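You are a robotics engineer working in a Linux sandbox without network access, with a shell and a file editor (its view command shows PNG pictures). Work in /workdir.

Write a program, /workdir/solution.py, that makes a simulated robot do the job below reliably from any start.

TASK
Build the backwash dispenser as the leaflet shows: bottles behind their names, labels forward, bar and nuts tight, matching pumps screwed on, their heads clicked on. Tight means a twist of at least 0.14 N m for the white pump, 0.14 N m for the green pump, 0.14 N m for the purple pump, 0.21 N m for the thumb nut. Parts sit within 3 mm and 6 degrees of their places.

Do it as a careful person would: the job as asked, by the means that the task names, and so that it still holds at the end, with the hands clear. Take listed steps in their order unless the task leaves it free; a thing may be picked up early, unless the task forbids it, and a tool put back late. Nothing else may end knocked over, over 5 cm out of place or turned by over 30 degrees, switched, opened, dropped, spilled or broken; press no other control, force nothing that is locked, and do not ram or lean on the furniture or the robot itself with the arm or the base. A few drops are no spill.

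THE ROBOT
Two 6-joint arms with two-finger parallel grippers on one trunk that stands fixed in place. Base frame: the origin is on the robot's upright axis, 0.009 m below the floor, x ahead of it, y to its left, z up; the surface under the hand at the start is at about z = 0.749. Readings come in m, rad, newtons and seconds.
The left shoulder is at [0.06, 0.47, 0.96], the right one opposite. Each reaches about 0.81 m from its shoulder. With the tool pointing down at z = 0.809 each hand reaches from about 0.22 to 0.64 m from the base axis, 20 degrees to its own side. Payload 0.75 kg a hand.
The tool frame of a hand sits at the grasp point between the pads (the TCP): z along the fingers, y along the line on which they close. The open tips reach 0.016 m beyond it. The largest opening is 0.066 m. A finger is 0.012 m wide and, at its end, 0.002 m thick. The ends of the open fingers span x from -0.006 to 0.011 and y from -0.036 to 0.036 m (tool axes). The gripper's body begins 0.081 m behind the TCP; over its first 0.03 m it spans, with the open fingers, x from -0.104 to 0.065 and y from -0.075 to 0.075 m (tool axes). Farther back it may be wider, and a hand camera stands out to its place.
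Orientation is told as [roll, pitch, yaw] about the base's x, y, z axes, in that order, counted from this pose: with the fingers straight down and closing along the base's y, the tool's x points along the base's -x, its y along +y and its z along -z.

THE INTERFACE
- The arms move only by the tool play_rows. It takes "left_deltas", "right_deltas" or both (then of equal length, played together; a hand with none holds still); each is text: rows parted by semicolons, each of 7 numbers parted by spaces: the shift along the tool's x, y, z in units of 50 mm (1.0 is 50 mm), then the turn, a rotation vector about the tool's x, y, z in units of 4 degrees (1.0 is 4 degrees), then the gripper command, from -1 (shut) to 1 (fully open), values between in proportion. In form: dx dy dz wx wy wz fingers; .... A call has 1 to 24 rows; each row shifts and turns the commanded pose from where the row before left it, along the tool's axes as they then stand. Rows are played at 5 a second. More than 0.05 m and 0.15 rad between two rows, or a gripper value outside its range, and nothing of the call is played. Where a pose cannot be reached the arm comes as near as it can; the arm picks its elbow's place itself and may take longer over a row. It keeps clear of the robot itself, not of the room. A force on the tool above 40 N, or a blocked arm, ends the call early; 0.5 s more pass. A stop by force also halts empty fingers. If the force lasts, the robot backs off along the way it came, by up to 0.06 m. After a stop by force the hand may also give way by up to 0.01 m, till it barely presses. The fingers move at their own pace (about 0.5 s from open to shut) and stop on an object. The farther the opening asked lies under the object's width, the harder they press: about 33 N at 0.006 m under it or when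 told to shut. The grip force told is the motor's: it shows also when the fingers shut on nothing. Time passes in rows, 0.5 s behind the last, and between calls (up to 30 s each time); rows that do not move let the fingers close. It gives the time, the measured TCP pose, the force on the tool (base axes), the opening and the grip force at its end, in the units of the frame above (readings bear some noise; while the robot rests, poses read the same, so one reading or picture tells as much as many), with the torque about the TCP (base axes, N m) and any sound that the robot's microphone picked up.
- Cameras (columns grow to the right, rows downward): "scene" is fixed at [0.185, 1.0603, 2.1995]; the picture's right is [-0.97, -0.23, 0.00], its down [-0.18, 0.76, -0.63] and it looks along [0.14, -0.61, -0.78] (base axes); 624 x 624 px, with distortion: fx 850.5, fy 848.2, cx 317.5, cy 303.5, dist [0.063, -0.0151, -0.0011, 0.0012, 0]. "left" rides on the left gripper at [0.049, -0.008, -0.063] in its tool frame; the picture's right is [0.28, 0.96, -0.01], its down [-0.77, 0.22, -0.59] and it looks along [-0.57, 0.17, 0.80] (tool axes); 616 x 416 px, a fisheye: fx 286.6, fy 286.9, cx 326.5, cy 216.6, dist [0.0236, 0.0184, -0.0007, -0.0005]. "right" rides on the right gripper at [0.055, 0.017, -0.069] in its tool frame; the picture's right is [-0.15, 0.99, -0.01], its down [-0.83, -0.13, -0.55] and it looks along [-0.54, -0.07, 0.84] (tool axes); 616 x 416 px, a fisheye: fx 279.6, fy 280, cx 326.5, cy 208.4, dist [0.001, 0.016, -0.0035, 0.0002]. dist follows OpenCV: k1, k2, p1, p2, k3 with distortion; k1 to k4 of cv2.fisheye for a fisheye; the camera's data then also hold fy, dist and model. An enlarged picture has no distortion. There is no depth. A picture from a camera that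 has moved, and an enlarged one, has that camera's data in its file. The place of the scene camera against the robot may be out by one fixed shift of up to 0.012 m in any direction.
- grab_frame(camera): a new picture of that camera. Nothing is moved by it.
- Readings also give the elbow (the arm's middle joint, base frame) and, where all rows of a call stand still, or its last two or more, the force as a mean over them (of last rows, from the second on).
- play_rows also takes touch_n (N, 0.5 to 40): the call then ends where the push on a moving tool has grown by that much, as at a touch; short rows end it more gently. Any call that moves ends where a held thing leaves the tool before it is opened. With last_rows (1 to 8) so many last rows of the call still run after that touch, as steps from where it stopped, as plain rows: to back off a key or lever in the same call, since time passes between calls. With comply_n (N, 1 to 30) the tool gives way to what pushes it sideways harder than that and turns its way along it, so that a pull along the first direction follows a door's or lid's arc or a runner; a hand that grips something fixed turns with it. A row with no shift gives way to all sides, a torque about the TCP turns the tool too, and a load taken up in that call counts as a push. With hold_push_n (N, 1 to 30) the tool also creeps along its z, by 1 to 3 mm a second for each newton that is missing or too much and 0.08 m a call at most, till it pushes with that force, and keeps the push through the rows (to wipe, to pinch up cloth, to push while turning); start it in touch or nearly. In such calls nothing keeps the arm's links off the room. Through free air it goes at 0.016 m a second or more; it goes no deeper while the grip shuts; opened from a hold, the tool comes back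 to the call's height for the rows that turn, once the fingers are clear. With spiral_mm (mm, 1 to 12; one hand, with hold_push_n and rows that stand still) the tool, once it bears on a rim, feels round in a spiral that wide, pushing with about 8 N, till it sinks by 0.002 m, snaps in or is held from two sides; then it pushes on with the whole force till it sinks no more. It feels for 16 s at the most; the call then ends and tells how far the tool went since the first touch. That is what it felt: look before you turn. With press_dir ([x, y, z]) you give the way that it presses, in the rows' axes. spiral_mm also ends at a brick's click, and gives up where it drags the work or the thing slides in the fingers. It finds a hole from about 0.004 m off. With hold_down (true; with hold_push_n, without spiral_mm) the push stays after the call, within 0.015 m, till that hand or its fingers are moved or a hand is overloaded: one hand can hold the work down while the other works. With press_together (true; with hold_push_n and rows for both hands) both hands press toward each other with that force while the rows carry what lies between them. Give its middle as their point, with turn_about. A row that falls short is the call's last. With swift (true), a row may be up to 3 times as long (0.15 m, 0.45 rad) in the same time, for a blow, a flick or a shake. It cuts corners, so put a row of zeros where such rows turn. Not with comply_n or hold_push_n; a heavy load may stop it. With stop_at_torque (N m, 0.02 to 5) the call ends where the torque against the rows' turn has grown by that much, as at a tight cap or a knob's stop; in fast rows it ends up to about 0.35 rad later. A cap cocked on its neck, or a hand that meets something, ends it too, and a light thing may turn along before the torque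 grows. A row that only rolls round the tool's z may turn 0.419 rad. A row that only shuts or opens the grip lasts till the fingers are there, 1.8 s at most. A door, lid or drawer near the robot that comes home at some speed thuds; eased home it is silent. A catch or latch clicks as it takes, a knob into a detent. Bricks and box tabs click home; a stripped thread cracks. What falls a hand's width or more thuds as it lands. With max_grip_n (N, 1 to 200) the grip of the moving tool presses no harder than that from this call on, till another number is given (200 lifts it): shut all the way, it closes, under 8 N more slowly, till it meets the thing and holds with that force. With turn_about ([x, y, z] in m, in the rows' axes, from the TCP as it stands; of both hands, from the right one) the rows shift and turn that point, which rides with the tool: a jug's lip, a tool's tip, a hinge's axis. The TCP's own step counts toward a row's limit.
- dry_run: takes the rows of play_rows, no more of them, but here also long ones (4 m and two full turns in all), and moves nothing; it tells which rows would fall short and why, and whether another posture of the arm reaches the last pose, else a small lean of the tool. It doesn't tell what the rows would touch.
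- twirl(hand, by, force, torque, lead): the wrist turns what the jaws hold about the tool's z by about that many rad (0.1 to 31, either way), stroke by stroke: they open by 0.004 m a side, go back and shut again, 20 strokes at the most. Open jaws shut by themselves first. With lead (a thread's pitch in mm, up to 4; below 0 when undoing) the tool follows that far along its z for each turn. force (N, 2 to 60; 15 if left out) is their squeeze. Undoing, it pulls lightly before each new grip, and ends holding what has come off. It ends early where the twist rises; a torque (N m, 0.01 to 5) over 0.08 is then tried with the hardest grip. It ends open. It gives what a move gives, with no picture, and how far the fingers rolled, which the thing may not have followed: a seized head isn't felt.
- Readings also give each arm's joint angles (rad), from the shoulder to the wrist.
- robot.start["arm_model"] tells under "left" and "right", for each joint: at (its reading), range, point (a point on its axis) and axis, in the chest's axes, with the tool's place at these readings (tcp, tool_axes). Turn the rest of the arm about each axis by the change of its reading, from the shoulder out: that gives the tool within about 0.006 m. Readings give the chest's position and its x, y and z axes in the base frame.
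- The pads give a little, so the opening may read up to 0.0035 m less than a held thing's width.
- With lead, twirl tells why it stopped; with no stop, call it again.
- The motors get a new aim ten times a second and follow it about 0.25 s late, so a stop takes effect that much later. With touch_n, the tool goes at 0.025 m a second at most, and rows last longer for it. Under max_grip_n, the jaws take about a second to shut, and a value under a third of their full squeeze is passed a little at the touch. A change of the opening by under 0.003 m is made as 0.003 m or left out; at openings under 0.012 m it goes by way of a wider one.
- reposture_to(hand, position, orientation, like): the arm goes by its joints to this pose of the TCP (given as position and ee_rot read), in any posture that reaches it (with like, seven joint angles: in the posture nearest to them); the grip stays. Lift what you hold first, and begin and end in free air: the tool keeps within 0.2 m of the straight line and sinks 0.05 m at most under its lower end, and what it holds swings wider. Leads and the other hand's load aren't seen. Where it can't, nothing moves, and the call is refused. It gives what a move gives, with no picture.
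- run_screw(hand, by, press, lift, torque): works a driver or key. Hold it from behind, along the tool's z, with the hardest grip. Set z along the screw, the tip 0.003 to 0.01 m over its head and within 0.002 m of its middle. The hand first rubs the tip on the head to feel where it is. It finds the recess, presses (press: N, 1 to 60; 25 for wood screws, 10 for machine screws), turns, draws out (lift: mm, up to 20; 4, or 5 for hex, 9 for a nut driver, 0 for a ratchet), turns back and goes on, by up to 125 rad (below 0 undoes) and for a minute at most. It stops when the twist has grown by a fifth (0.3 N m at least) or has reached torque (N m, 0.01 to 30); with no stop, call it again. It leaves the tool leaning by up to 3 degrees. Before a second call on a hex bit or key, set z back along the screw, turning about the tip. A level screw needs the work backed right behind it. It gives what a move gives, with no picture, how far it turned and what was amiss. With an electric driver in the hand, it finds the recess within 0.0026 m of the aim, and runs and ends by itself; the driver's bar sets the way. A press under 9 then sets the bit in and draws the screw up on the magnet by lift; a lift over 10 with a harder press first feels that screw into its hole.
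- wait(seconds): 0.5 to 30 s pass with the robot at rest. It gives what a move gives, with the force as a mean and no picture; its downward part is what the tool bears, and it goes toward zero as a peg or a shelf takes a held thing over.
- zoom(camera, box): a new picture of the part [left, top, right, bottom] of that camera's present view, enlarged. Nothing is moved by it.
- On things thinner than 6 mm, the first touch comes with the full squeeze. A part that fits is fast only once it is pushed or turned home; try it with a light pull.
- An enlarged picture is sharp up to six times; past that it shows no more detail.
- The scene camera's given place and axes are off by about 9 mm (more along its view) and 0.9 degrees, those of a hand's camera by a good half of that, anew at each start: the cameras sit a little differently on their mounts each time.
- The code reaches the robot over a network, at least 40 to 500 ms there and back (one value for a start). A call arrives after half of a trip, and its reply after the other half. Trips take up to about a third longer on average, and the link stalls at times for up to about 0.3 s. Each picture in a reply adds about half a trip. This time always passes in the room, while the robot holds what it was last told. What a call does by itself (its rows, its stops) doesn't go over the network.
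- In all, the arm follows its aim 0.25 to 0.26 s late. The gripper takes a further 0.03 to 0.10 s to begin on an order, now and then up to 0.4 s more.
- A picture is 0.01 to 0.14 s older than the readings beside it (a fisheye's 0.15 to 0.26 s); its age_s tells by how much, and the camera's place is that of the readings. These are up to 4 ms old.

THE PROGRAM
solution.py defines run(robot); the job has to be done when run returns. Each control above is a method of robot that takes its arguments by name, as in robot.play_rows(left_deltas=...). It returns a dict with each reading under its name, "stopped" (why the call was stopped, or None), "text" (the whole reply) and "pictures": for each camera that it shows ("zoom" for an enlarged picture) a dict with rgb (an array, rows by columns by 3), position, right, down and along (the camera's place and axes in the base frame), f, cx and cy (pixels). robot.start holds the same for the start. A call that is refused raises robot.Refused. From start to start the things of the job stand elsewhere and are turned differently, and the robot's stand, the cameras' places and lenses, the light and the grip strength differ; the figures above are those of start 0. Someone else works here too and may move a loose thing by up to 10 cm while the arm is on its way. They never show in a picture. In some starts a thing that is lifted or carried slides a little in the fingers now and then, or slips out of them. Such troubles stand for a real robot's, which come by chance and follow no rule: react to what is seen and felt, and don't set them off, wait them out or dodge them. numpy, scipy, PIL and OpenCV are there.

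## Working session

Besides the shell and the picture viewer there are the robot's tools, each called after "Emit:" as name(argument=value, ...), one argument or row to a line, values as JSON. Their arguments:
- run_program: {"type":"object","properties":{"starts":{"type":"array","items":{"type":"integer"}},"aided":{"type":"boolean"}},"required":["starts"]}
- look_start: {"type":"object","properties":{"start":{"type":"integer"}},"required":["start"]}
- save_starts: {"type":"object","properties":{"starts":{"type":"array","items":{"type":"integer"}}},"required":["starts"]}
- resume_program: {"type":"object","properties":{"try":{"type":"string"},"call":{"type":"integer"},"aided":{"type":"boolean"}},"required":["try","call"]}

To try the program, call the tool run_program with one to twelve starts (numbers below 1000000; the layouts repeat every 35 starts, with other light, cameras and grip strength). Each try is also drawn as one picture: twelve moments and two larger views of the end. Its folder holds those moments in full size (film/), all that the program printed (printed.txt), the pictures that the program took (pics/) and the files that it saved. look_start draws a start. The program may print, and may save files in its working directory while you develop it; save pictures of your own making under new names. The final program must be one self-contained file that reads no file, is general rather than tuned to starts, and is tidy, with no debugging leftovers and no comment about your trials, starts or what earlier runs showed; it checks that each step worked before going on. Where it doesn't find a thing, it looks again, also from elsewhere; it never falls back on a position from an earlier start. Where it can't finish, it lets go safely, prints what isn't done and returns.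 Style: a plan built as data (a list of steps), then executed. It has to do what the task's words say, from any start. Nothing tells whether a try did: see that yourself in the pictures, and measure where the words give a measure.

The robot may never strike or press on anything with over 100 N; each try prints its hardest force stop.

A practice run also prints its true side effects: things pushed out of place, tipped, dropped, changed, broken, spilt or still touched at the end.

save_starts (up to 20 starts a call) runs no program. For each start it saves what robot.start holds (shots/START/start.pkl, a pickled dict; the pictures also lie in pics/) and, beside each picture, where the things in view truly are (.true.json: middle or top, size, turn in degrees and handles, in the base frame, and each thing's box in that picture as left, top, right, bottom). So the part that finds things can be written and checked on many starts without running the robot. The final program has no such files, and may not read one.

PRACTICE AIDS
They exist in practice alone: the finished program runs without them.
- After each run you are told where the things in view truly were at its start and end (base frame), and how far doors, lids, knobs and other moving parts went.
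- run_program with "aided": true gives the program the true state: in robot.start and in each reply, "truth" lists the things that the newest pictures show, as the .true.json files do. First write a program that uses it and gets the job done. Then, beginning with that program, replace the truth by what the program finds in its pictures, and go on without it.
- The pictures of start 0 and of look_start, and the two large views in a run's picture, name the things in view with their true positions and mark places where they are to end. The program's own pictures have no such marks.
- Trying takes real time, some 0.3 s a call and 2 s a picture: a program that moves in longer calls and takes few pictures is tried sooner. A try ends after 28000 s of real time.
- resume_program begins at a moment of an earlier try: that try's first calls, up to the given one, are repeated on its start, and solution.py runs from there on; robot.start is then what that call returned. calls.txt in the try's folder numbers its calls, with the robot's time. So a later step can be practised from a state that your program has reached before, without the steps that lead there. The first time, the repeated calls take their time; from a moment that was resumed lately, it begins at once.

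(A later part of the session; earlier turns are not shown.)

```bash
cd /workdir && ls && wc -l src/*.py dev/*.py && cat build.sh && cat src/a_base.py src/b_arm.py
```

```text
__pycache__
build.sh
cache
dev
ed.py
exp
lg
mont.py
pics
runs
shots
slides.py
solution.py
src
start0
sumlog.py
tools_truth.py
v
   173 src/a_base.py
   363 src/b_arm.py
   141 src/c_calib.py
   194 src/d_model.py
   164 src/e_fit.py
   275 src/f_bench.py
   271 src/g_plan.py
   170 src/h_rig.py
   301 src/i_moves.py
   171 src/j_job.py
    77 dev/common.py
    26 dev/drop.py
    17 dev/e1.py
    11 dev/e2.py
    15 dev/e3.py
   165 dev/log.py
    16 dev/ring.py
    24 dev/survey.py
  2574 total
#!/bin/bash
# usage: build.sh [dev files...]
cd /workdir; cat src/[a-z]_*.py "$@" > solution.py; python3 -m py_compile solution.py && wc -l solution.py
"""Build the backwash dispenser: bottles, locking bar, thumb nuts, pumps and pump heads."""
import contextlib
import itertools
from collections import namedtuple
from functools import cached_property

import cv2
import numpy as np
import scipy.sparse as sparse
from scipy import fft, ndimage
from scipy.sparse.csgraph import connected_components
from scipy.spatial.transform import Rotation

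cv2.setNumThreads(1)

HANDS = ("left", "right")
SIDE = {"left": 1.0, "right": -1.0}
JOINTS = [0, 1, 3, 4, 5, 6]  # the six real joints among the seven readings
UP = np.array([0.0, 0.0, 1.0])
DOWN = np.diag([-1.0, 1.0, -1.0])  # tool axes with the fingers straight down
STAR = np.vstack([np.eye(3), -np.eye(3)])
FULL_OPENING = 0.066
WRIST = 0.2  # from the grasp point back to the middle of the wrist


class Failed(Exception):
    """A step did not work, and there is nothing more to try."""


class Setback(Failed):
    """Something went wrong that another try may put right, once the lost things have been found again."""

    def __init__(self, text, *lost):
        super().__init__(text)
        self.lost = lost


# ---------------------------------------------------------------- geometry

def rot(vector):
    return cv2.Rodrigues(np.array(vector, float))[0]


def rotvec(matrix):
    return Rotation.from_matrix(matrix).as_rotvec()


def rot_z(angle):
    c, s = np.cos(angle), np.sin(angle)
    return np.array([[c, -s, 0.0], [s, c, 0.0], [0.0, 0.0, 1.0]])


def frame(position=(0, 0, 0), axes=None):
    pose = np.eye(4)
    pose[:3, 3] = position
    if axes is not None:
        pose[:3, :3] = axes
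    return pose


def inverse(pose):
    return frame(-pose[:3, :3].T @ pose[:3, 3], pose[:3, :3].T)


def apply(pose, points):
    return np.asarray(points) @ pose[:3, :3].T + pose[:3, 3]


def shifted(pose, shift):
    return frame(pose[:3, 3] + shift, pose[:3, :3])


def nudged(pose, twist):
    """The pose shifted and turned about its own origin, in the outer axes."""
    return frame(pose[:3, 3] + twist[:3], rot(twist[3:]) @ pose[:3, :3])


def gap(pose, goal):
    """The twist that nudges pose onto goal."""
    return np.concatenate([goal[:3, 3] - pose[:3, 3], rotvec(goal[:3, :3] @ pose[:3, :3].T)])


def norm(v):
    return np.linalg.norm(v, axis=-1)


def unit(v):
    v = np.asarray(v, float)
    return v / np.maximum(norm(v), 1e-12)[..., None]


def angle_between(a, b):
    return np.arccos(np.clip(np.sum(a * b, -1), -1, 1))


def wrap(angle, period=2 * np.pi):
    return (angle + period / 2) % period - period / 2


def bearing(v):
    return np.arctan2(v[1], v[0])


def heading(angle):
    return np.array([np.cos(angle), np.sin(angle), 0.0])


def yaw_of(pose):
    return bearing(pose[:, 0])


def tilt_of(pose):
    return np.arccos(np.clip(pose[2, 2], -1, 1))


def skew(v):
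    s = np.zeros(v.shape[:-1] + (3, 3))
    s[..., 0, 1], s[..., 0, 2], s[..., 1, 2] = -v[..., 2], v[..., 1], -v[..., 0]
    return s - np.swapaxes(s, -1, -2)


def orthonormal(matrix):
    u, _, vt = np.linalg.svd(matrix)
    return u @ vt


def camera_pose(picture):
    axes = np.array([picture["right"], picture["down"], picture["along"]], float).T
    return frame(picture["position"], orthonormal(axes))


class Chain:
    """Kinematics of one arm, from the robot's own arm model."""

    def __init__(self, start, hand):
        model = start["arm_model"][hand]
        chest = np.array([0.0, 0.0, round(start["chest position"][2], 3)])
        self.at = np.array(model["at"])[JOINTS]
        self.points = np.array(model["point"])[JOINTS] + chest
        self.axes = unit(np.array(model["axis"])[JOINTS])
        self.low, self.high = np.array(model["range"])[JOINTS].T
        self.tool = frame(model["tcp"] + chest, orthonormal(np.array(model["tool_axes"]).T))
        self.shoulder = self.points[1]

    def links(self, q):
        """The tool's pose, and a point on and the direction of each joint's axis."""
        turn, shift = np.eye(3), np.zeros(3)
        points, axes = np.empty((6, 3)), np.empty((6, 3))
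        for j, (point, axis) in enumerate(zip(self.points, self.axes)):
            points[j], axes[j] = turn @ point + shift, turn @ axis
            turn = turn @ rot(axis * (q[j] - self.at[j]))
            shift = points[j] - turn @ point
        return frame(shift, turn) @ self.tool, points, axes

    def pose(self, q):
        return self.links(q)[0]

    def jacobian(self, q):
        tool, points, axes = self.links(q)
        return tool, np.vstack([np.cross(axes, tool[:3, 3] - points).T, axes.T])

    def solve(self, goal, q):
        """The joint angles near q that reach goal, or None."""
        q = np.array(q, float)
        for _ in range(30):
            tool, jacobian = self.jacobian(q)
            error = gap(tool, goal)
            if np.abs(error).max() < 2e-6:
                return q
            step = np.linalg.solve(jacobian.T @ jacobian + 1e-6 * np.eye(6), jacobian.T @ error)
            q += step * min(1.0, 0.6 / np.abs(step).max())
            q[2] = max(q[2], 0.1)
        return None


# ---------------------------------------------------------------- the arms

class Arm:
    """One arm. Poses are true ones: the readings corrected by the calibrated errors."""

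    # joint zeros (6), camera shift (3) and turn (3), foot shift (3) and lean (2)
    ERROR_SPREAD = np.array([0.03, 0.015, 0.015, 0.06, 0.06, 0.06] + [0.005] * 3 + [0.006] * 3
                            + [0.004] * 3 + [0.008] * 2)
    LEAST_ELBOW = 0.22
    JOINT_MARGIN = 0.07

    def __init__(self, robot, hand):
        self.robot, self.hand = robot, hand
        self.chain = Chain(robot.start, hand)
        self.shoulder = self.chain.shoulder
        self.errors = np.zeros(len(self.ERROR_SPREAD))
        self.fingers = 1.0
        self.lead = np.zeros(6)
        self.held, self.hold = None, None  # the thing in the fingers, and its pose in the tool's frame
        self.taken_from = None
        self.read(robot.start)
        self.camera = Camera(robot, hand, self)
        self.told_mount = inverse(self.chain.pose(self.q)) @ self.camera.told
        self.rest = tool_pose([0.17, SIDE[hand] * 0.72, 1.06], SIDE[hand] * 1.1)  # out to the side, in nobody's way

    def read(self, reply):
        hand = self.hand
        q = np.array(reply[hand + "_joint angles"])[JOINTS]
        told = frame(reply[hand + "_position"], Rotation.from_euler("xyz", reply[hand + "_ee_rot"]).as_matrix() @ DOWN)
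        tool, jacobian = self.chain.jacobian(q)
        weight = np.array([5.0] * 3 + [1.0] * 3)
        a = jacobian * weight[:, None]
        self.q = q + np.linalg.solve(a.T @ a + np.eye(6), a.T @ (gap(tool, told) * weight))
        self.reply = reply
        self.width = reply[hand + "_gripper_width"]
        self.force = np.array(reply.get(hand + "_mean force", reply[hand + "_contact_force"]))
        return reply

    def foot(self):
        """How the whole arm stands off its nominal place."""
        origin = frame(self.chain.points[0])
        return nudged(origin, np.append(self.errors[12:], 0.0)) @ inverse(origin)

    def pose_at(self, q):
        return self.foot() @ self.chain.pose(q + self.errors[:6])

    @property
    def pose(self):
        return self.pose_at(self.q)

    @property
    def mount(self):
        return nudged(self.told_mount, self.errors[6:12])

    @property
    def stick(self):
        """How far each joint's aim has to lead before the joint follows."""
        return np.array([0.003, 0.007 + 0.028 * self.distance(self.chain.pose(self.q)[:3, 3]), 0.008, 0.0015, 0.0015, 0.001])

    def distance(self, point):
        return norm(np.asarray(point)[..., :2] - self.shoulder[:2])

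    def outward(self, point):
        return bearing(np.asarray(point)[:2] - self.shoulder[:2])

    def strain(self, poses):
        """How ill each of many tool poses suits the arm: 0 at ease, 1 nearly stretched, infinite out of reach."""
        wrist = poses[..., :3, 3] - WRIST * poses[..., :3, 2] - self.shoulder
        stretch, out = norm(wrist), unit(wrist * [1, 1, 0])
        slope = (np.arcsin(wrist[..., 2] / stretch) - np.arccos(np.minimum(stretch / 0.606, 1)))[..., None]
        forearm = out * np.cos(slope) + UP * np.sin(slope)
        hinge = unit(np.cross(forearm, poses[..., :3, 2]))
        twist, pitch = angle_between(hinge, np.cross(UP, out)), angle_between(forearm, poses[..., :3, 2])
        roll = angle_between(hinge, poses[..., :3, 1])
        reached = (stretch > 0.22) & (stretch < 0.584) & (pitch > 0.2) & (pitch < 2.0) & (twist < 1.5) & (roll < 2.7)
        strain = (np.maximum(stretch - 0.5, 0) / 0.07) ** 2 + 0.02 * roll ** 2 + 0.2 * twist ** 2 / pitch
        return np.where(reached, strain + 2 * np.maximum(0.6 - pitch, 0), np.inf)

    def solve(self, goal, near=None):
        """Joint readings that put the tool at goal, well inside the arm's limits, or None."""
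        wrist = goal[:3, 3] - WRIST * goal[:3, 2]
        if not 0.17 < norm(wrist - self.shoulder) < 0.61:
            return None
        if near is None:
            swing = self.outward(wrist)
            roll = wrap(swing - bearing(goal[:, 1]) + np.pi / 2)
            near = np.array([-SIDE[self.hand] * swing, 0.5, 1.1, 0.0, 1.4, -SIDE[self.hand] * roll])
        q = self.chain.solve(inverse(self.foot()) @ goal, near + self.errors[:6])
        if q is None:
            return None
        q = q - self.errors[:6]
        q[5] = wrap(q[5])
        inside = np.all(q > self.chain.low + self.JOINT_MARGIN) and np.all(q < self.chain.high - self.JOINT_MARGIN)
        return q if inside and q[2] > self.LEAST_ELBOW and q[4] > 0.08 else None

    def drawn_in(self, pose, stretch=0.58):
        """The pose, shifted toward the shoulder as far as it takes to keep the wrist within stretch of it."""
        wrist = pose[:3, 3] - WRIST * pose[:3, 2] - self.shoulder
        excess = norm(wrist[:2]) - np.sqrt(max(stretch ** 2 - wrist[2] ** 2, 0.04))
        return shifted(pose, -max(excess, 0) * unit(wrist * [1, 1, 0]))

    def row(self, step):
        values = np.concatenate([step[:3, 3] / 0.05, np.degrees(rotvec(step[:3, :3])) / 4, [self.fingers]])
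        return " ".join("%.5f" % v for v in values)

    def play(self, steps, **options):
        """Play steps given in the tool's frame. True if all of them ran."""
        for first in range(0, len(steps), 24):
            rows = ";".join(self.row(step) for step in steps[first:first + 24])
            reply = self.read(self.robot.play_rows(**{self.hand + "_deltas": rows}, **options))
            if self.held and reply["stopped"]:
                self.read(self.robot.wait(seconds=1))
            if self.held and self.width < 0.012:
                thing, self.held = self.held, None
                raise Setback(f"the {thing} slipped out of the fingers", thing)
            if reply["stopped"] or "out of reach" in reply["text"]:
                return False
        return True

    def follow(self, poses, rest=0, **options):
        steps = []
        for a, b in zip(poses, poses[1:]):
            twist = gap(a, b)
            count = int(max(norm(twist[:3]) / 0.049, norm(twist[3:]) / 0.148)) + 1
            between = [nudged(a, twist * k / count) for k in range(count + 1)]
            steps += [inverse(c) @ d for c, d in zip(between, between[1:])]
        return self.play(steps + [np.eye(4)] * rest, **options)

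    def command(self, turns, **options):
        """Turn the joints' aims through the given offsets, and keep track of how far they lead the joints."""
        before = self.q
        done = self.follow([self.chain.pose(self.q + self.lead + turn) for turn in [0, *turns]], **options)
        self.lead = done * self.lead_after(turns[-1], self.q - before)
        return done

    def lead_after(self, asked, moved):
        """A joint that has moved is at the limit of its friction, whatever the sums say."""
        lead, limit = self.lead + asked - moved, 0.8 * self.stick * np.sign(moved)
        sure = np.clip(np.abs(moved) / 0.002 - 0.3, 0, 1) * (asked * moved > 0)
        return np.clip(lead + sure * (limit - lead), -self.stick, self.stick)

    def swing(self, route, pace=0.04):
        """Go through a list of joint postures, with a soft start and end."""
        route = np.array([self.q] + list(route))
        fine = np.vstack([np.linspace(a, b, 16, endpoint=False) for a, b in zip(route, route[1:])] + [route[-1:]])
        poses = [self.pose_at(q) for q in fine]
        twists = np.array([gap(a, b) for a, b in zip(poses, poses[1:])])
        rows = np.append(0, np.cumsum(np.maximum(norm(twists[:, :3]) / pace, norm(twists[:, 3:]) / 0.135) + 1e-9))
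        speed = np.array([0.3, 0.7] + [1.0] * max(0, int(np.ceil(rows[-1] - 2.3))) + [0.75, 0.4, 0.15])
        marks = np.cumsum(speed) * rows[-1] / speed.sum()
        turns = np.array([np.interp(marks, rows, fine[:, j]) for j in range(6)]).T - self.q
        lead, stick = self.lead, 0.6 * self.stick
        for turn, change in zip(turns, np.diff(turns, axis=0, prepend=0)):
            lead = np.clip(lead + 2 * change, -stick, stick)
            turn += lead - self.lead
        return self.command(turns, rest=1)

    def step(self, goal, pace=0.008):
        """One short move to goal through free air. Each joint's friction is taken up first."""
        target = self.chain.solve(inverse(self.foot()) @ goal, self.q + self.errors[:6])
        if target is None:
            return False
        turn = target - self.errors[:6] - self.q
        take_up = np.sign(turn) * np.maximum(0.85 * self.stick - np.sign(turn) * self.lead, 0)
        twist = gap(self.pose, goal)
        count = int(max(norm(twist[:3]) / pace, norm(twist[3:]) / 0.1)) + 1
        return self.command([take_up + turn * k / count for k in range(count + 1)])

    def glide(self, goal):
        """A straight move to goal, in steps that each make up for the errors of the last."""
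        start = self.pose
        twist = gap(start, goal)
        count = int(norm(twist[:3]) / 0.03) + 1
        for k in range(count):
            if not any(self.step(nudged(start, twist * (k + 1) / count)) for _ in range(2)):
                raise Setback("the hand can't go on")

    def nudge(self, key, shift):
        """A fine shift of the key point, which is given in the tool's frame.

        Rows that don't turn the tool are followed best, so this finds the one that, after friction, gives the shift.
        """
        tool, jacobian = self.chain.jacobian(self.q)
        by_joints = jacobian[:3] - skew(tool[:3, :3] @ key) @ jacobian[3:]
        by_shift = np.linalg.inv(self.chain.jacobian(self.q + self.lead)[1])[:, :3]
        asked, stick = np.zeros(3), 0.8 * self.stick
        for _ in range(40):
            lead = self.lead + by_shift @ asked
            free = lead - np.clip(lead, np.minimum(-stick, self.lead), np.maximum(stick, self.lead))
            asked += 0.5 * (shift - by_joints @ free) - 0.02 * asked
        return self.slide(asked)

    def lower(self, key, target, mouth, play):
        """Bring the key point down on target, and give the height above it at which it arrives or is held up.

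        From the height mouth down, the way is narrow: there the key point has to be within play of the plumb line.
        """
        unmet, waits = 0.0, 0
        off = target - apply(self.pose, key)
        for _ in range(70):
            over = -off[2] - mouth
            if off[2] > -0.0005 or self.force[2] > 10 or unmet > (0.012 if over > 0.005 else 0.006):
                break
            drop = np.clip(0.35 * over, 0.0015, 0.008) if over > -0.003 else min(0.003, 0.0005 - off[2])
            if 0 < over < 0.004 and norm(off[:2]) > play and waits < 6:
                drop, waits = 0.0002, waits + 1
            self.nudge(key, np.append(0.8 * off[:2], -drop))
            before, off = off, target - apply(self.pose, key)
            sunk = off[2] - before[2]
            unmet = max(unmet + drop - 2 * max(sunk, 0.0), 0.0)
        return -off[2]

    def slide(self, shift, pace=0.003, **options):
        """Shift the command without turning it."""
        before = self.q
        tool, jacobian = self.chain.jacobian(self.q + self.lead)
        count = int(norm(shift) / pace) + 1
        done = self.play([frame(shift @ tool[:3, :3] / count)] * count, **options)
        self.lead = done * self.lead_after(np.linalg.inv(jacobian)[:, :3] @ shift, self.q - before)
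        return done

    def set_opening(self, width):
        self.fingers = float(np.clip(2 * width / FULL_OPENING - 1, -1, 1))
        self.play([np.eye(4)] * 3)
        return self.width


def tool_pose(position, yaw, lean=0.0):
    """Fingers down at position, the camera facing along yaw, the fingers leaning that way by lean."""
    return frame(position, rot_z(yaw) @ rot([0, -lean, 0]) @ DOWN)


# ---------------------------------------------------------------- the cameras

# the corners of one finger in the tool's frame, y counted from its pad
FINGER = np.array([[-3, 0, 16.5], [9, 0, 16.5], [-3, 3, 16.5], [9, 3, 16.5], [-3, 0, 4], [9, 0, 4],
                   [-31, 6, -62], [31, 6, -50], [-31, 27, -80], [31, 24, -50], [-31, 8, -80]]) / 1000


def sample(image, pixels):
    pixels = np.asarray(pixels, np.float32)
    flat = np.clip(pixels.reshape(len(pixels), -1, 2), -10, 2000)
    values = cv2.remap(image, flat, None, cv2.INTER_LINEAR, borderMode=cv2.BORDER_REPLICATE)
    return values.reshape(pixels.shape[:-1] + image.shape[2:])


class View:
    """An undistorted picture and the pose of its camera. A hand's view also knows of the fingers and their load."""

    def __init__(self, rgb, f, centre, pose, arm=None):
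        self.rgb, self.f, self.centre, self.pose = rgb, f, centre, pose
        self.tool, self.carried = None, []
        if arm:
            self.tool, self.opening = pose @ inverse(arm.mount), arm.width
            self.carried = [Thing(arm.held.kind, self.tool @ arm.hold, arm.held.size)] if arm.held else []

    @property
    def eye(self):
        return self.pose[:3, 3]

    def project(self, points):
        p = (np.asarray(points) - self.eye) @ self.pose[:3, :3]
        return p[..., :2] / np.maximum(p[..., 2:], 0.005) * self.f + self.centre

    def rays(self, pixels):
        xy = (np.asarray(pixels) - self.centre) / self.f
        return unit(np.concatenate([xy, np.ones(xy.shape[:-1] + (1,))], -1) @ self.pose[:3, :3].T)

    def on_level(self, pixels, z):
        rays = self.rays(pixels)
        return self.eye + rays * ((z - self.eye[2]) / np.minimum(rays[..., 2:], -0.02))

    @cached_property
    def log(self):
        return np.log(cv2.GaussianBlur(self.rgb.astype(np.float32), (0, 0), 0.8) + 20)

    @cached_property
    def free(self):
        """1 where the picture shows the room, 0 on the camera's own fingers and at the border."""
        free = np.pad(np.ones(np.array(self.rgb.shape[:2]) - 8, np.uint8), 4)
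        for side in (-1, 1) if self.tool is not None else ():
            corners = (FINGER + [0, self.opening / 2, 0]) * [1, side, 1]
            cv2.fillConvexPoly(free, cv2.convexHull(self.project(apply(self.tool, corners)).astype(np.int32)), 0)
        return free

    def sees(self, points, things=()):
        seen = (sample(self.free, self.project(points)) > 0) & ((points - self.eye) @ self.pose[:3, 2] > 0.02)
        for thing in [*things, *self.carried]:
            if seen.any():
                seen[seen] = ~thing.hides(points[seen], self.eye)
        return seen


class Photo(View):
    """A view that a camera has just given. Its pose can be worked out anew as the calibration improves."""

    def __init__(self, camera, picture):
        super().__init__(np.ascontiguousarray(picture["rgb"], np.uint8), picture["f"],
                         np.array([picture["cx"], picture["cy"]]) - 0.5, camera.pose, camera.arm)
        self.camera, self.told, self.q = camera, camera_pose(picture), camera.arm and camera.arm.q
        self.place()

    def place(self):
        arm = self.camera.arm
        if arm:
            self.tool = arm.pose_at(self.q)
            mount = inverse(arm.chain.pose(self.q)) @ self.told
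            mount = nudged(arm.told_mount, 0.5 * gap(arm.told_mount, mount))
            self.pose = self.tool @ nudged(mount, arm.errors[6:12])
        else:
            self.pose = nudged(self.told, self.camera.errors)


class Camera:
    ERROR_SPREAD = np.array([0.015] * 3 + [0.015] * 3)

    def __init__(self, robot, name, arm=None):
        self.robot, self.name, self.arm = robot, name, arm
        picture = robot.start["pictures"][name]
        self.size = np.array(picture["rgb"].shape[1::-1])
        self.focal = np.array([picture["f"], picture.get("fy", picture["f"])])
        self.centre = np.array([picture["cx"], picture["cy"]])
        self.bend = np.array(picture.get("dist", [0.0, 0.0]))[:2]
        self.fisheye = picture.get("model") == "fisheye"
        self.told = camera_pose(picture)
        self.errors = np.zeros(6)

    @property
    def pose(self):
        return self.arm.pose @ self.arm.mount if self.arm else nudged(self.told, self.errors)

    def pixels(self, points):
        """Where points lie in the camera's plain, distorted picture."""
        p = apply(inverse(self.pose), points)
        radius = np.arctan2(norm(p[:, :2]), p[:, 2])
        radius = np.minimum(radius, 1.3) if self.fisheye else np.tan(np.minimum(radius, 0.9))
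        radius = radius * (1 + self.bend[0] * radius ** 2 + self.bend[1] * radius ** 4)
        return unit(p[:, :2]) * radius[:, None] * self.focal + self.centre

    def zoom(self, middle, half):
        half = np.clip(half, 40, self.size.min() / 2 - 1)
        limit = np.minimum(self.size / 2, 235) if self.fisheye else self.size / 2
        middle = np.clip(middle, self.size / 2 - limit + half, self.size / 2 + limit - half)
        box = [int(round(v)) for v in (*(middle - half), *(middle + half))]
        return Photo(self, self.robot.zoom(camera=self.name, box=box)["pictures"]["zoom"])

    def preview(self, tool):
        """A blank view, to tell what would show with the hand at that pose."""
        return View(np.zeros((160, 160, 3), np.uint8), 100, np.array([80, 80]), tool @ self.arm.mount, self.arm)

    def wide(self):
        return self.zoom(self.size / 2, 190 if self.fisheye else 1000)

    def look(self, points):
        """An enlarged picture that takes in the points."""
        pixels = np.clip(self.pixels(points), 0, self.size)
        low, high = pixels.min(0), pixels.max(0)
        return self.zoom((low + high) / 2, (high - low).max() / 2)

    def look_at(self, thing, margin):
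        return self.look((thing.outer(thing.shape.points[::3])[:, None] + margin * STAR).reshape(-1, 3))
```

```bash
cd /workdir && cat src/c_calib.py src/d_model.py
```

```text
# ---------------------------------------------------------------- calibration

def feature_tracks(views):
    """Points seen in several views: the view, track number and pixel of each sighting."""
    sift, matcher = cv2.SIFT_create(1100, contrastThreshold=0.02, enable_precise_upscale=True), cv2.BFMatcher()
    pixels, marks = [], []
    for view in views:
        grey = cv2.cvtColor(view.rgb, cv2.COLOR_RGB2GRAY)
        grey = cv2.convertScaleAbs(grey, alpha=230 / max(np.percentile(grey, 97), 40))
        keys, descriptors = sift.detectAndCompute(grey, None)
        pixels.append(np.array([key.pt for key in keys]).reshape(-1, 2))
        marks.append(descriptors)
    first = np.cumsum([0] + [len(p) for p in pixels])
    links = [np.zeros((0, 2), int)]
    for i, a in enumerate(views):
        for j, b in enumerate(views[:i]):
            if min(len(pixels[i]), len(pixels[j])) < 20 or norm(a.eye - b.eye) < 0.01:
                continue
            pairs = np.array([(m.queryIdx, m.trainIdx) for m, other in matcher.knnMatch(marks[i], marks[j], 2)
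                              if m.distance < 0.72 * other.distance], int).reshape(-1, 2)
            pairs = pairs[norm(pixels[i][pairs[:, 0]] - pixels[j][pairs[:, 1]]) > 4]  # not the fingers
            across = np.cross(a.rays(pixels[i][pairs[:, 0]]), b.rays(pixels[j][pairs[:, 1]]))
            pairs = pairs[np.abs(across @ unit(a.eye - b.eye)) < 0.25]
            if len(pairs) < 16:
                continue
            _, good = cv2.findEssentialMat((pixels[i][pairs[:, 0]] - a.centre) / a.f,
                                           (pixels[j][pairs[:, 1]] - b.centre) / b.f,
                                           np.eye(3), cv2.RANSAC, 0.999, 0.8 / min(a.f, b.f))
            if good is not None and good.sum() >= 14:
                links.append(pairs[good.ravel() > 0] + [first[i], first[j]])
    links = np.vstack(links)
    graph = sparse.coo_matrix((np.ones(len(links)), links.T), (first[-1], first[-1]))
    return np.repeat(np.arange(len(views)), np.diff(first)), connected_components(graph, False)[1], np.vstack(pixels)


def summed(index, values, count):
    total = np.zeros((count,) + values.shape[1:])
    np.add.at(total, index, values)
    return total


def error_effect(view):
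    """How the errors of a view's arm or camera shift and turn that view."""
    arm = view.camera.arm
    if not arm:
        return np.eye(6)
    _, points, axes = arm.chain.links(view.q + arm.errors[:6])
    joints = np.vstack([np.cross(axes, view.eye - points).T, axes.T])
    foot = np.eye(6)
    foot[:3, 3:] = -skew(view.eye - points[0])
    return np.hstack([joints, np.kron(np.eye(2), view.tool[:3, :3]), foot[:, :5]])


def adjust_bundle(views):
    """Set the errors of the arms and cameras so that all views agree. Gives the points seen."""
    seen_in, track, pixel = feature_tracks(views)
    owners = list(dict.fromkeys(view.camera.arm or view.camera for view in views))
    first = np.cumsum([0] + [len(owner.errors) for owner in owners])
    count = len(views)
    spread = np.concatenate([owner.ERROR_SPREAD for owner in owners] + [[0.00015] * 3 + [0.0005] * 3] * count)
    state = np.concatenate([owner.errors for owner in owners] + [np.zeros(6 * count)])
    focal, centre = np.array([v.f for v in views]), np.array([v.centre for v in views])
    keep, points = np.ones(len(track), bool), None
    for scale in (20, 8, 3, 1.2, 0.6, 0.4):
        keep &= np.bincount(track, keep)[track] >= 3
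        if keep.sum() < 200:
            raise Failed("the cameras see too little in common")
        seen_in, pixel = seen_in[keep], pixel[keep]
        kept, track = np.unique(track[keep], return_inverse=True)
        xy = (pixel - centre[seen_in]) / focal[seen_in, None]
        points = None if points is None else points[kept]
        for _ in range(4):
            poses = np.array([nudged(v.pose, j) for v, j in zip(views, state[first[-1]:].reshape(-1, 6))])[seen_in]
            eye, axes = poses[:, :3, 3], poses[:, :3, :3]
            if points is None:
                rays = unit(np.einsum("nij,nj->ni", axes, np.c_[xy, np.ones(len(xy))]))
                off_ray = np.eye(3) * 1.002 - rays[:, :, None] * rays[:, None]
                pull = summed(track, off_ray @ (eye + 0.4 * rays)[..., None], len(kept))
                points = np.linalg.solve(summed(track, off_ray, len(kept)), pull)[..., 0]
            reach = points[track] - eye
            local = np.einsum("nji,nj->ni", axes, reach)
            depth = np.maximum(local[:, 2:], 0.05)
            error = (local[:, :2] / depth - xy) * focal[seen_in, None]
            weight = 1 / (0.7 * np.hypot(scale, norm(error)))
            by_local = np.concatenate([np.broadcast_to(np.eye(2), (len(xy), 2, 2)), -xy[..., None]], 2)
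            by_point = (by_local * (focal[seen_in] * weight / depth[:, 0])[:, None, None]) @ axes.transpose(0, 2, 1)
            by_view = np.concatenate([-by_point, by_point @ skew(reach)], 2)
            point_t, view_t = by_point.transpose(0, 2, 1), by_view.transpose(0, 2, 1)
            residual = (error * weight[:, None])[..., None]
            point_cov = np.linalg.inv(summed(track, point_t @ by_point, len(kept)) + 30 * np.eye(3))
            point_slope = summed(track, point_t @ residual, len(kept))
            blocks, shape = (track, np.searchsorted(seen_in, np.arange(count + 1))), (6 * count, 3 * len(kept))
            mixed = sparse.bsr_matrix((view_t @ by_point, *blocks), shape)
            reduced = sparse.bsr_matrix((view_t @ by_point @ point_cov[track], *blocks), shape)
            normal = sparse.block_diag(list(summed(seen_in, view_t @ by_view, count))) - reduced @ mixed.T
            slope = summed(seen_in, view_t @ residual, count).ravel() - reduced @ point_slope.ravel()
            effect = np.hstack([np.zeros((6 * count, first[-1])), np.eye(6 * count)])
            for i, view in enumerate(views):
                k = owners.index(view.camera.arm or view.camera)
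                effect[6 * i:6 * i + 6, first[k]:first[k + 1]] = error_effect(view)
            effect *= spread
            step = -np.linalg.solve(effect.T @ (normal @ effect) + np.eye(len(state)), effect.T @ slope + state / spread)
            state = state + step * spread
            points = points - (point_cov @ (point_slope + (mixed.T @ (effect @ step)).reshape(-1, 3, 1)))[..., 0]
            for k, owner in enumerate(owners):
                owner.errors = state[first[k]:first[k + 1]]
            for view in views:
                view.place()
        keep = norm(error) < 3 * scale
    return points[np.bincount(track, keep) >= 4]


# ahead, to the arm's own side, height, lean, roll about the camera's axis
CALIBRATION_STOPS = [(0.36, 0.36, 1.06, 0.25, 0.0), (0.47, 0.30, 1.00, 0.15, -0.85), (0.50, 0.14, 1.04, 0.55, -1.0),
                     (0.44, 0.10, 0.98, 0.0, 0.0), (0.44, 0.0, 0.98, 0.55, 0.0), (0.33, 0.05, 0.98, 0.15, 0.85),
                     (0.47, 0.16, 1.08, 0.4, 1.1), (0.47, 0.27, 1.02, 0.8, 0.3)]
TABLE_AHEAD = np.array([0.72, 0.0, 0.85])


def calibrate(arms, scene):
    """Look across the table from several postures, and find where the hands and cameras truly are.

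    Gives the points seen and the views.
    """
    views = []
    arms[1].swing([arms[1].solve(arms[1].rest)])
    for arm in arms:
        side = SIDE[arm.hand]
        for ahead, aside, height, lean, roll in CALIBRATION_STOPS:
            place = np.array([ahead, side * aside, height])
            pose = tool_pose(place, bearing(TABLE_AHEAD - place), lean)
            posture = arm.solve(pose @ frame(axes=rot(np.array([-0.57, 0, 0.82]) * roll * side)))
            if posture is not None and arm.swing([posture]):
                views.append(arm.camera.wide())
        arm.swing([arm.solve(arm.rest)])
    views.append(scene.wide())
    points = adjust_bundle(views)
    views.append(scene.look(points[norm(points - np.median(points, axis=0)) < 0.22]))
    return adjust_bundle(views), views


# ---------------------------------------------------------------- shapes

class Shape:
    """The edges and solids of a thing at its nominal size, in its own frame. Built from millimetres."""

    def __init__(self):
        self.points, self.tangents, self.radii = np.zeros((0, 3)), np.zeros((0, 3)), np.zeros(0)
        self.boxes, self.rods = [], []

    def add(self, points, tangents, radius=0.0):
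        self.points = np.vstack([self.points, points / 1000])
        self.tangents = np.vstack([self.tangents, np.broadcast_to(unit(tangents), points.shape)])
        self.radii = np.append(self.radii, np.full(len(points), radius / 1000))
        return self

    def line(self, a, b, count, radius=0.0):
        a, b = np.array(a, float), np.array(b, float)
        return self.add(a + (b - a) * (np.arange(count)[:, None] + 0.7) / (count + 0.4), b - a, radius)

    def rectangle(self, x, half_x, half_y, z, spacing, corner=0.0):
        for side in (-1, 1):
            self.line([x - half_x + corner, side * half_y, z], [x + half_x - corner, side * half_y, z],
                      round(2 * half_x / spacing))
            self.line([x + side * half_x, corner - half_y, z], [x + side * half_x, half_y - corner, z],
                      round(2 * half_y / spacing))
        return self

    def circle(self, x, radius, z, count):
        around = np.array([heading(a) for a in np.arange(count) * 2 * np.pi / count])
        return self.add(around * radius + [x, 0, z], np.cross(UP, around))

    def box(self, low, high):
        self.boxes.append((np.array(low) / 1000, np.array(high) / 1000))
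        return self

    def rod(self, x, radius, bottom, top, count=0):
        """An upright cylinder, with count points on each side of its outline."""
        self.rods.append(np.array([x, radius, bottom, top]) / 1000)
        return self.line([x, 0, bottom], [x, 0, top], count, radius).line([x, 0, bottom], [x, 0, top], count, -radius)

    def edges(self, eye):
        """The edge points. Those of round surfaces lie on the outline that is seen from eye."""
        across = np.cross(self.tangents, eye - self.points)
        sine = np.minimum(np.abs(self.radii) / np.maximum(norm(across), 1e-6), 1)[:, None]
        across = unit(across)
        return self.points + np.abs(self.radii[:, None]) * sine * np.cross(across, self.tangents) \
            + self.radii[:, None] * np.sqrt(1 - sine ** 2) * across

    def hides(self, points, eye, grow):
        """Which points have one of the solids, grown by grow, between them and eye."""
        way = eye - points
        way[np.abs(way) < 1e-9] = 1e-9
        hidden = np.zeros(len(points), bool)
        for low, high in self.boxes:
            a, b = (low - grow - points) / way, (high + grow - points) / way
            hidden |= np.maximum(np.minimum(a, b).max(1), 0) < np.minimum(np.maximum(a, b).min(1), 1)
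        flat = np.sum(way[:, :2] ** 2, 1)
        for x, radius, bottom, top in self.rods:
            off = points[:, :2] - [x, 0]
            nearest = -np.sum(off * way[:, :2], 1) / flat
            half = np.sqrt(np.maximum(nearest ** 2 - (np.sum(off ** 2, 1) - (radius + grow) ** 2) / flat, 0))
            a, b = (bottom - grow - points[:, 2]) / way[:, 2], (top + grow - points[:, 2]) / way[:, 2]
            hidden |= np.maximum(np.maximum(nearest - half, np.minimum(a, b)), 0) \
                < np.minimum(np.minimum(nearest + half, np.maximum(a, b)), 1)
        return hidden

    def distance(self, points):
        """How far each point is from the nearest solid, counted up to 0.1 m."""
        corners = np.reshape(self.boxes + [([x - r, -r, low], [x + r, r, high]) for x, r, low, high in self.rods], (-1, 3))
        near = np.all((points > corners.min(0) - 0.1) & (points < corners.max(0) + 0.1), -1)
        distances, points = np.full(near.shape, 0.1), points[near]
        outside = [np.maximum(low - points, points - high) for low, high in self.boxes]
        outside += [np.stack([norm(points[:, :2] - [x, 0]) - radius, bottom - points[:, 2], points[:, 2] - top], 1)
                    for x, radius, bottom, top in self.rods]
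        distances[near] = np.min([norm(np.maximum(d, 0)) for d in outside], axis=0, initial=0.1)
        return distances


PITCH, POST, BAR_SEAT, STUD_TOP = 75.0, 138.0, 103.0, 121.0  # on the base, in millimetres


def base_shape():
    shape = Shape().rectangle(0, 111.6, 35.9, 31.9, 7).box([-111.6, -35.9, 0], [111.6, 35.9, 31.9])
    shape.rectangle(0, 154.5, 41.8, 11.4, 14).box([-155, -42, 0], [155, 42, 11.4])
    for slot in (-1, 0, 1):
        shape.rectangle(slot * PITCH, 26.9, 26.9, 31.9, 7)
    for x in (-POST, POST):
        shape.rod(x, 7, 11.4, BAR_SEAT, 10).circle(x, 7, BAR_SEAT, 10)
        shape.rod(x, 2.95, BAR_SEAT, STUD_TOP - 1.6, 5).circle(x, 2, STUD_TOP, 8)
    return shape


def bottle_shape():
    shape = Shape().box([-26.2, -21.8, 4], [26.2, 21.8, 85]).box([-21.8, -26.2, 4], [21.8, 26.2, 85])
    shape.box([-21.8, -21.8, 0], [21.8, 21.8, 89.4]).rod(0, 11.85, 90, 116.5, 8).rod(0, 10.7, 116, 117.9)
    for x, y, radius in itertools.product((-21.8, 21.8), (-21.8, 21.8), (-4, 4)):
        shape.line([x, y, 4], [x, y, 85], 10, radius)
        shape.line([x, y, 4], [-y, x, 4], 10, radius).line([x, y, 85], [-y, x, 85], 10, radius)
    shape.circle(0, 11.95, 90.3, 16).circle(0, 12, 106, 24)
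    return shape.circle(0, 9.35, 117.9, 28).circle(0, 10.7, 117.9, 20)


def bar_shape():
    shape = Shape().rectangle(0, 152, 21, 6, 8).box([-152, -21, 0], [152, 21, 6])
    for slot in (-1, 0, 1):
        shape.circle(slot * PITCH, 13.5, 6, 24)
    return shape.circle(-POST, 3.5, 6, 8).circle(POST, 3.5, 6, 8)


def nut_shape():
    shape = Shape().rod(0, 7, 0, 3.8).rod(0, 13.5, 3.8, 12.9, 3).circle(0, 13.4, 3.8, 24).circle(0, 13.4, 12.9, 24)
    return shape.circle(0, 12.96, 13.7, 32).circle(0, 3.3, 13.7, 20).circle(0, 7, 0, 24).circle(0, 3.3, 0, 16)


def pump_shape():
    shape = Shape().rod(0, 2, -85, -20, 8).rod(0, 5, -20, 0)
    shape.rod(0, 16.2, 0, 16, 5).circle(0, 16, 0.2, 24).circle(0, 15.7, 17.2, 30)
    shape.rod(0, 6.5, 17.2, 25.2, 3).circle(0, 6.5, 17.2, 8).circle(0, 6.5, 25.2, 12)
    return shape.rod(0, 3.35, 25.2, 32.9, 4).circle(0, 3.35, 25.2, 10).circle(0, 3.35, 32.9, 8).circle(0, 2.6, 34.2, 12)


def head_shape():
    shape = Shape().rod(0, 12.6, 16, 20).circle(0, 12.58, 20, 30).rod(0, 10.8, 0, 16, 4).circle(0, 10.8, 0, 20)
    for side in (-1, 1):
        shape.line([0, -14, 16.7], [0, -28, 16.7], 10, 2.9 * side)
    return shape.box([-2.3, -34, 14], [2.3, -10, 18.6]).circle(0, 4, 0, 12)


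def stud_shape():
    return Shape().rod(0, 2.98, 0, 10.4, 9).circle(0, 2.98, 10.4, 12).circle(0, 2, 12, 16)


# The shape; the turn after which its edges look the same (0: round); in millimetres, the height of its foot
# over the table where it waits, and over the foot of the thing that it is mounted on; the other ways in which it can
# come to rest on the table, each as a turn about its own axis and a tilt.
Kind = namedtuple("Kind", "shape period waits_at sits_at falls")
KINDS = {
    "base": Kind(base_shape(), np.pi, 0, None, []),
    "stud": Kind(stud_shape(), 0, None, 109, []),
    "bottle": Kind(bottle_shape(), np.pi / 2, 0, 12, [(0, np.pi / 2)]),
    "bar": Kind(bar_shape(), np.pi, 12, BAR_SEAT, [(0, 0)]),
    "pump": Kind(pump_shape(), 0, 100, 105, [(0, np.pi / 2)]),
    "head": Kind(head_shape(), 2 * np.pi, 0, 25.3, [(0.3, 1.48), (np.pi - 0.3, 1.48), (0, np.pi)]),
    "nut": Kind(nut_shape(), 0, 0, 0, [(0, np.pi / 2), (0, np.pi)]),
}


def resting(kind, size, turn, tilt):
    """The pose of a thing that rests on the table, turned and tilted so, against the place under its foot."""
    axes = rot([0, tilt, 0]) @ rot_z(turn)
    return frame(-UP * size * np.min(KINDS[kind].shape.edges(10 * axes[1]) @ axes[2]), axes)


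class Thing:
    """A thing's frame has its origin at the foot and z up; the front is toward -y."""

    def __init__(self, kind, pose=None, size=1.0, shape=None, colour=None):
        self.kind, self.pose, self.size, self.colour = kind, pose, size, colour
        self.shape = shape or KINDS[kind].shape
        self.host, self.along = None, 0.0  # what it goes on, and where along that
        self.mounted, self.engaged = False, False  # whether it is on, and whether its thread or catch may have taken

    def __str__(self):
        return f"{self.colour} {self.kind}" if self.colour else self.kind

    @property
    def place(self):
        return self.pose[:3, 3]

    @property
    def seat(self):
        return self.host.at(self.along, 0, KINDS[self.kind].sits_at)

    @property
    def is_over_seat(self):
        return self.host is not None and norm(gap(self.seat, self.pose)[:2]) < 0.025

    def at(self, x, y, z):
        """The frame at a place on the thing, given in millimetres of its nominal size."""
        return self.pose @ frame(np.array([x, y, z]) * self.size / 1000)

    def outer(self, points):
        return apply(self.pose, np.asarray(points) * self.size)

    def inner(self, points):
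        return apply(inverse(self.pose), points) / self.size

    def hides(self, points, eye):
        return self.shape.hides(self.inner(points), self.inner(eye), -0.0006)

    def distance(self, points):
        return self.shape.distance(self.inner(points)) * self.size
```

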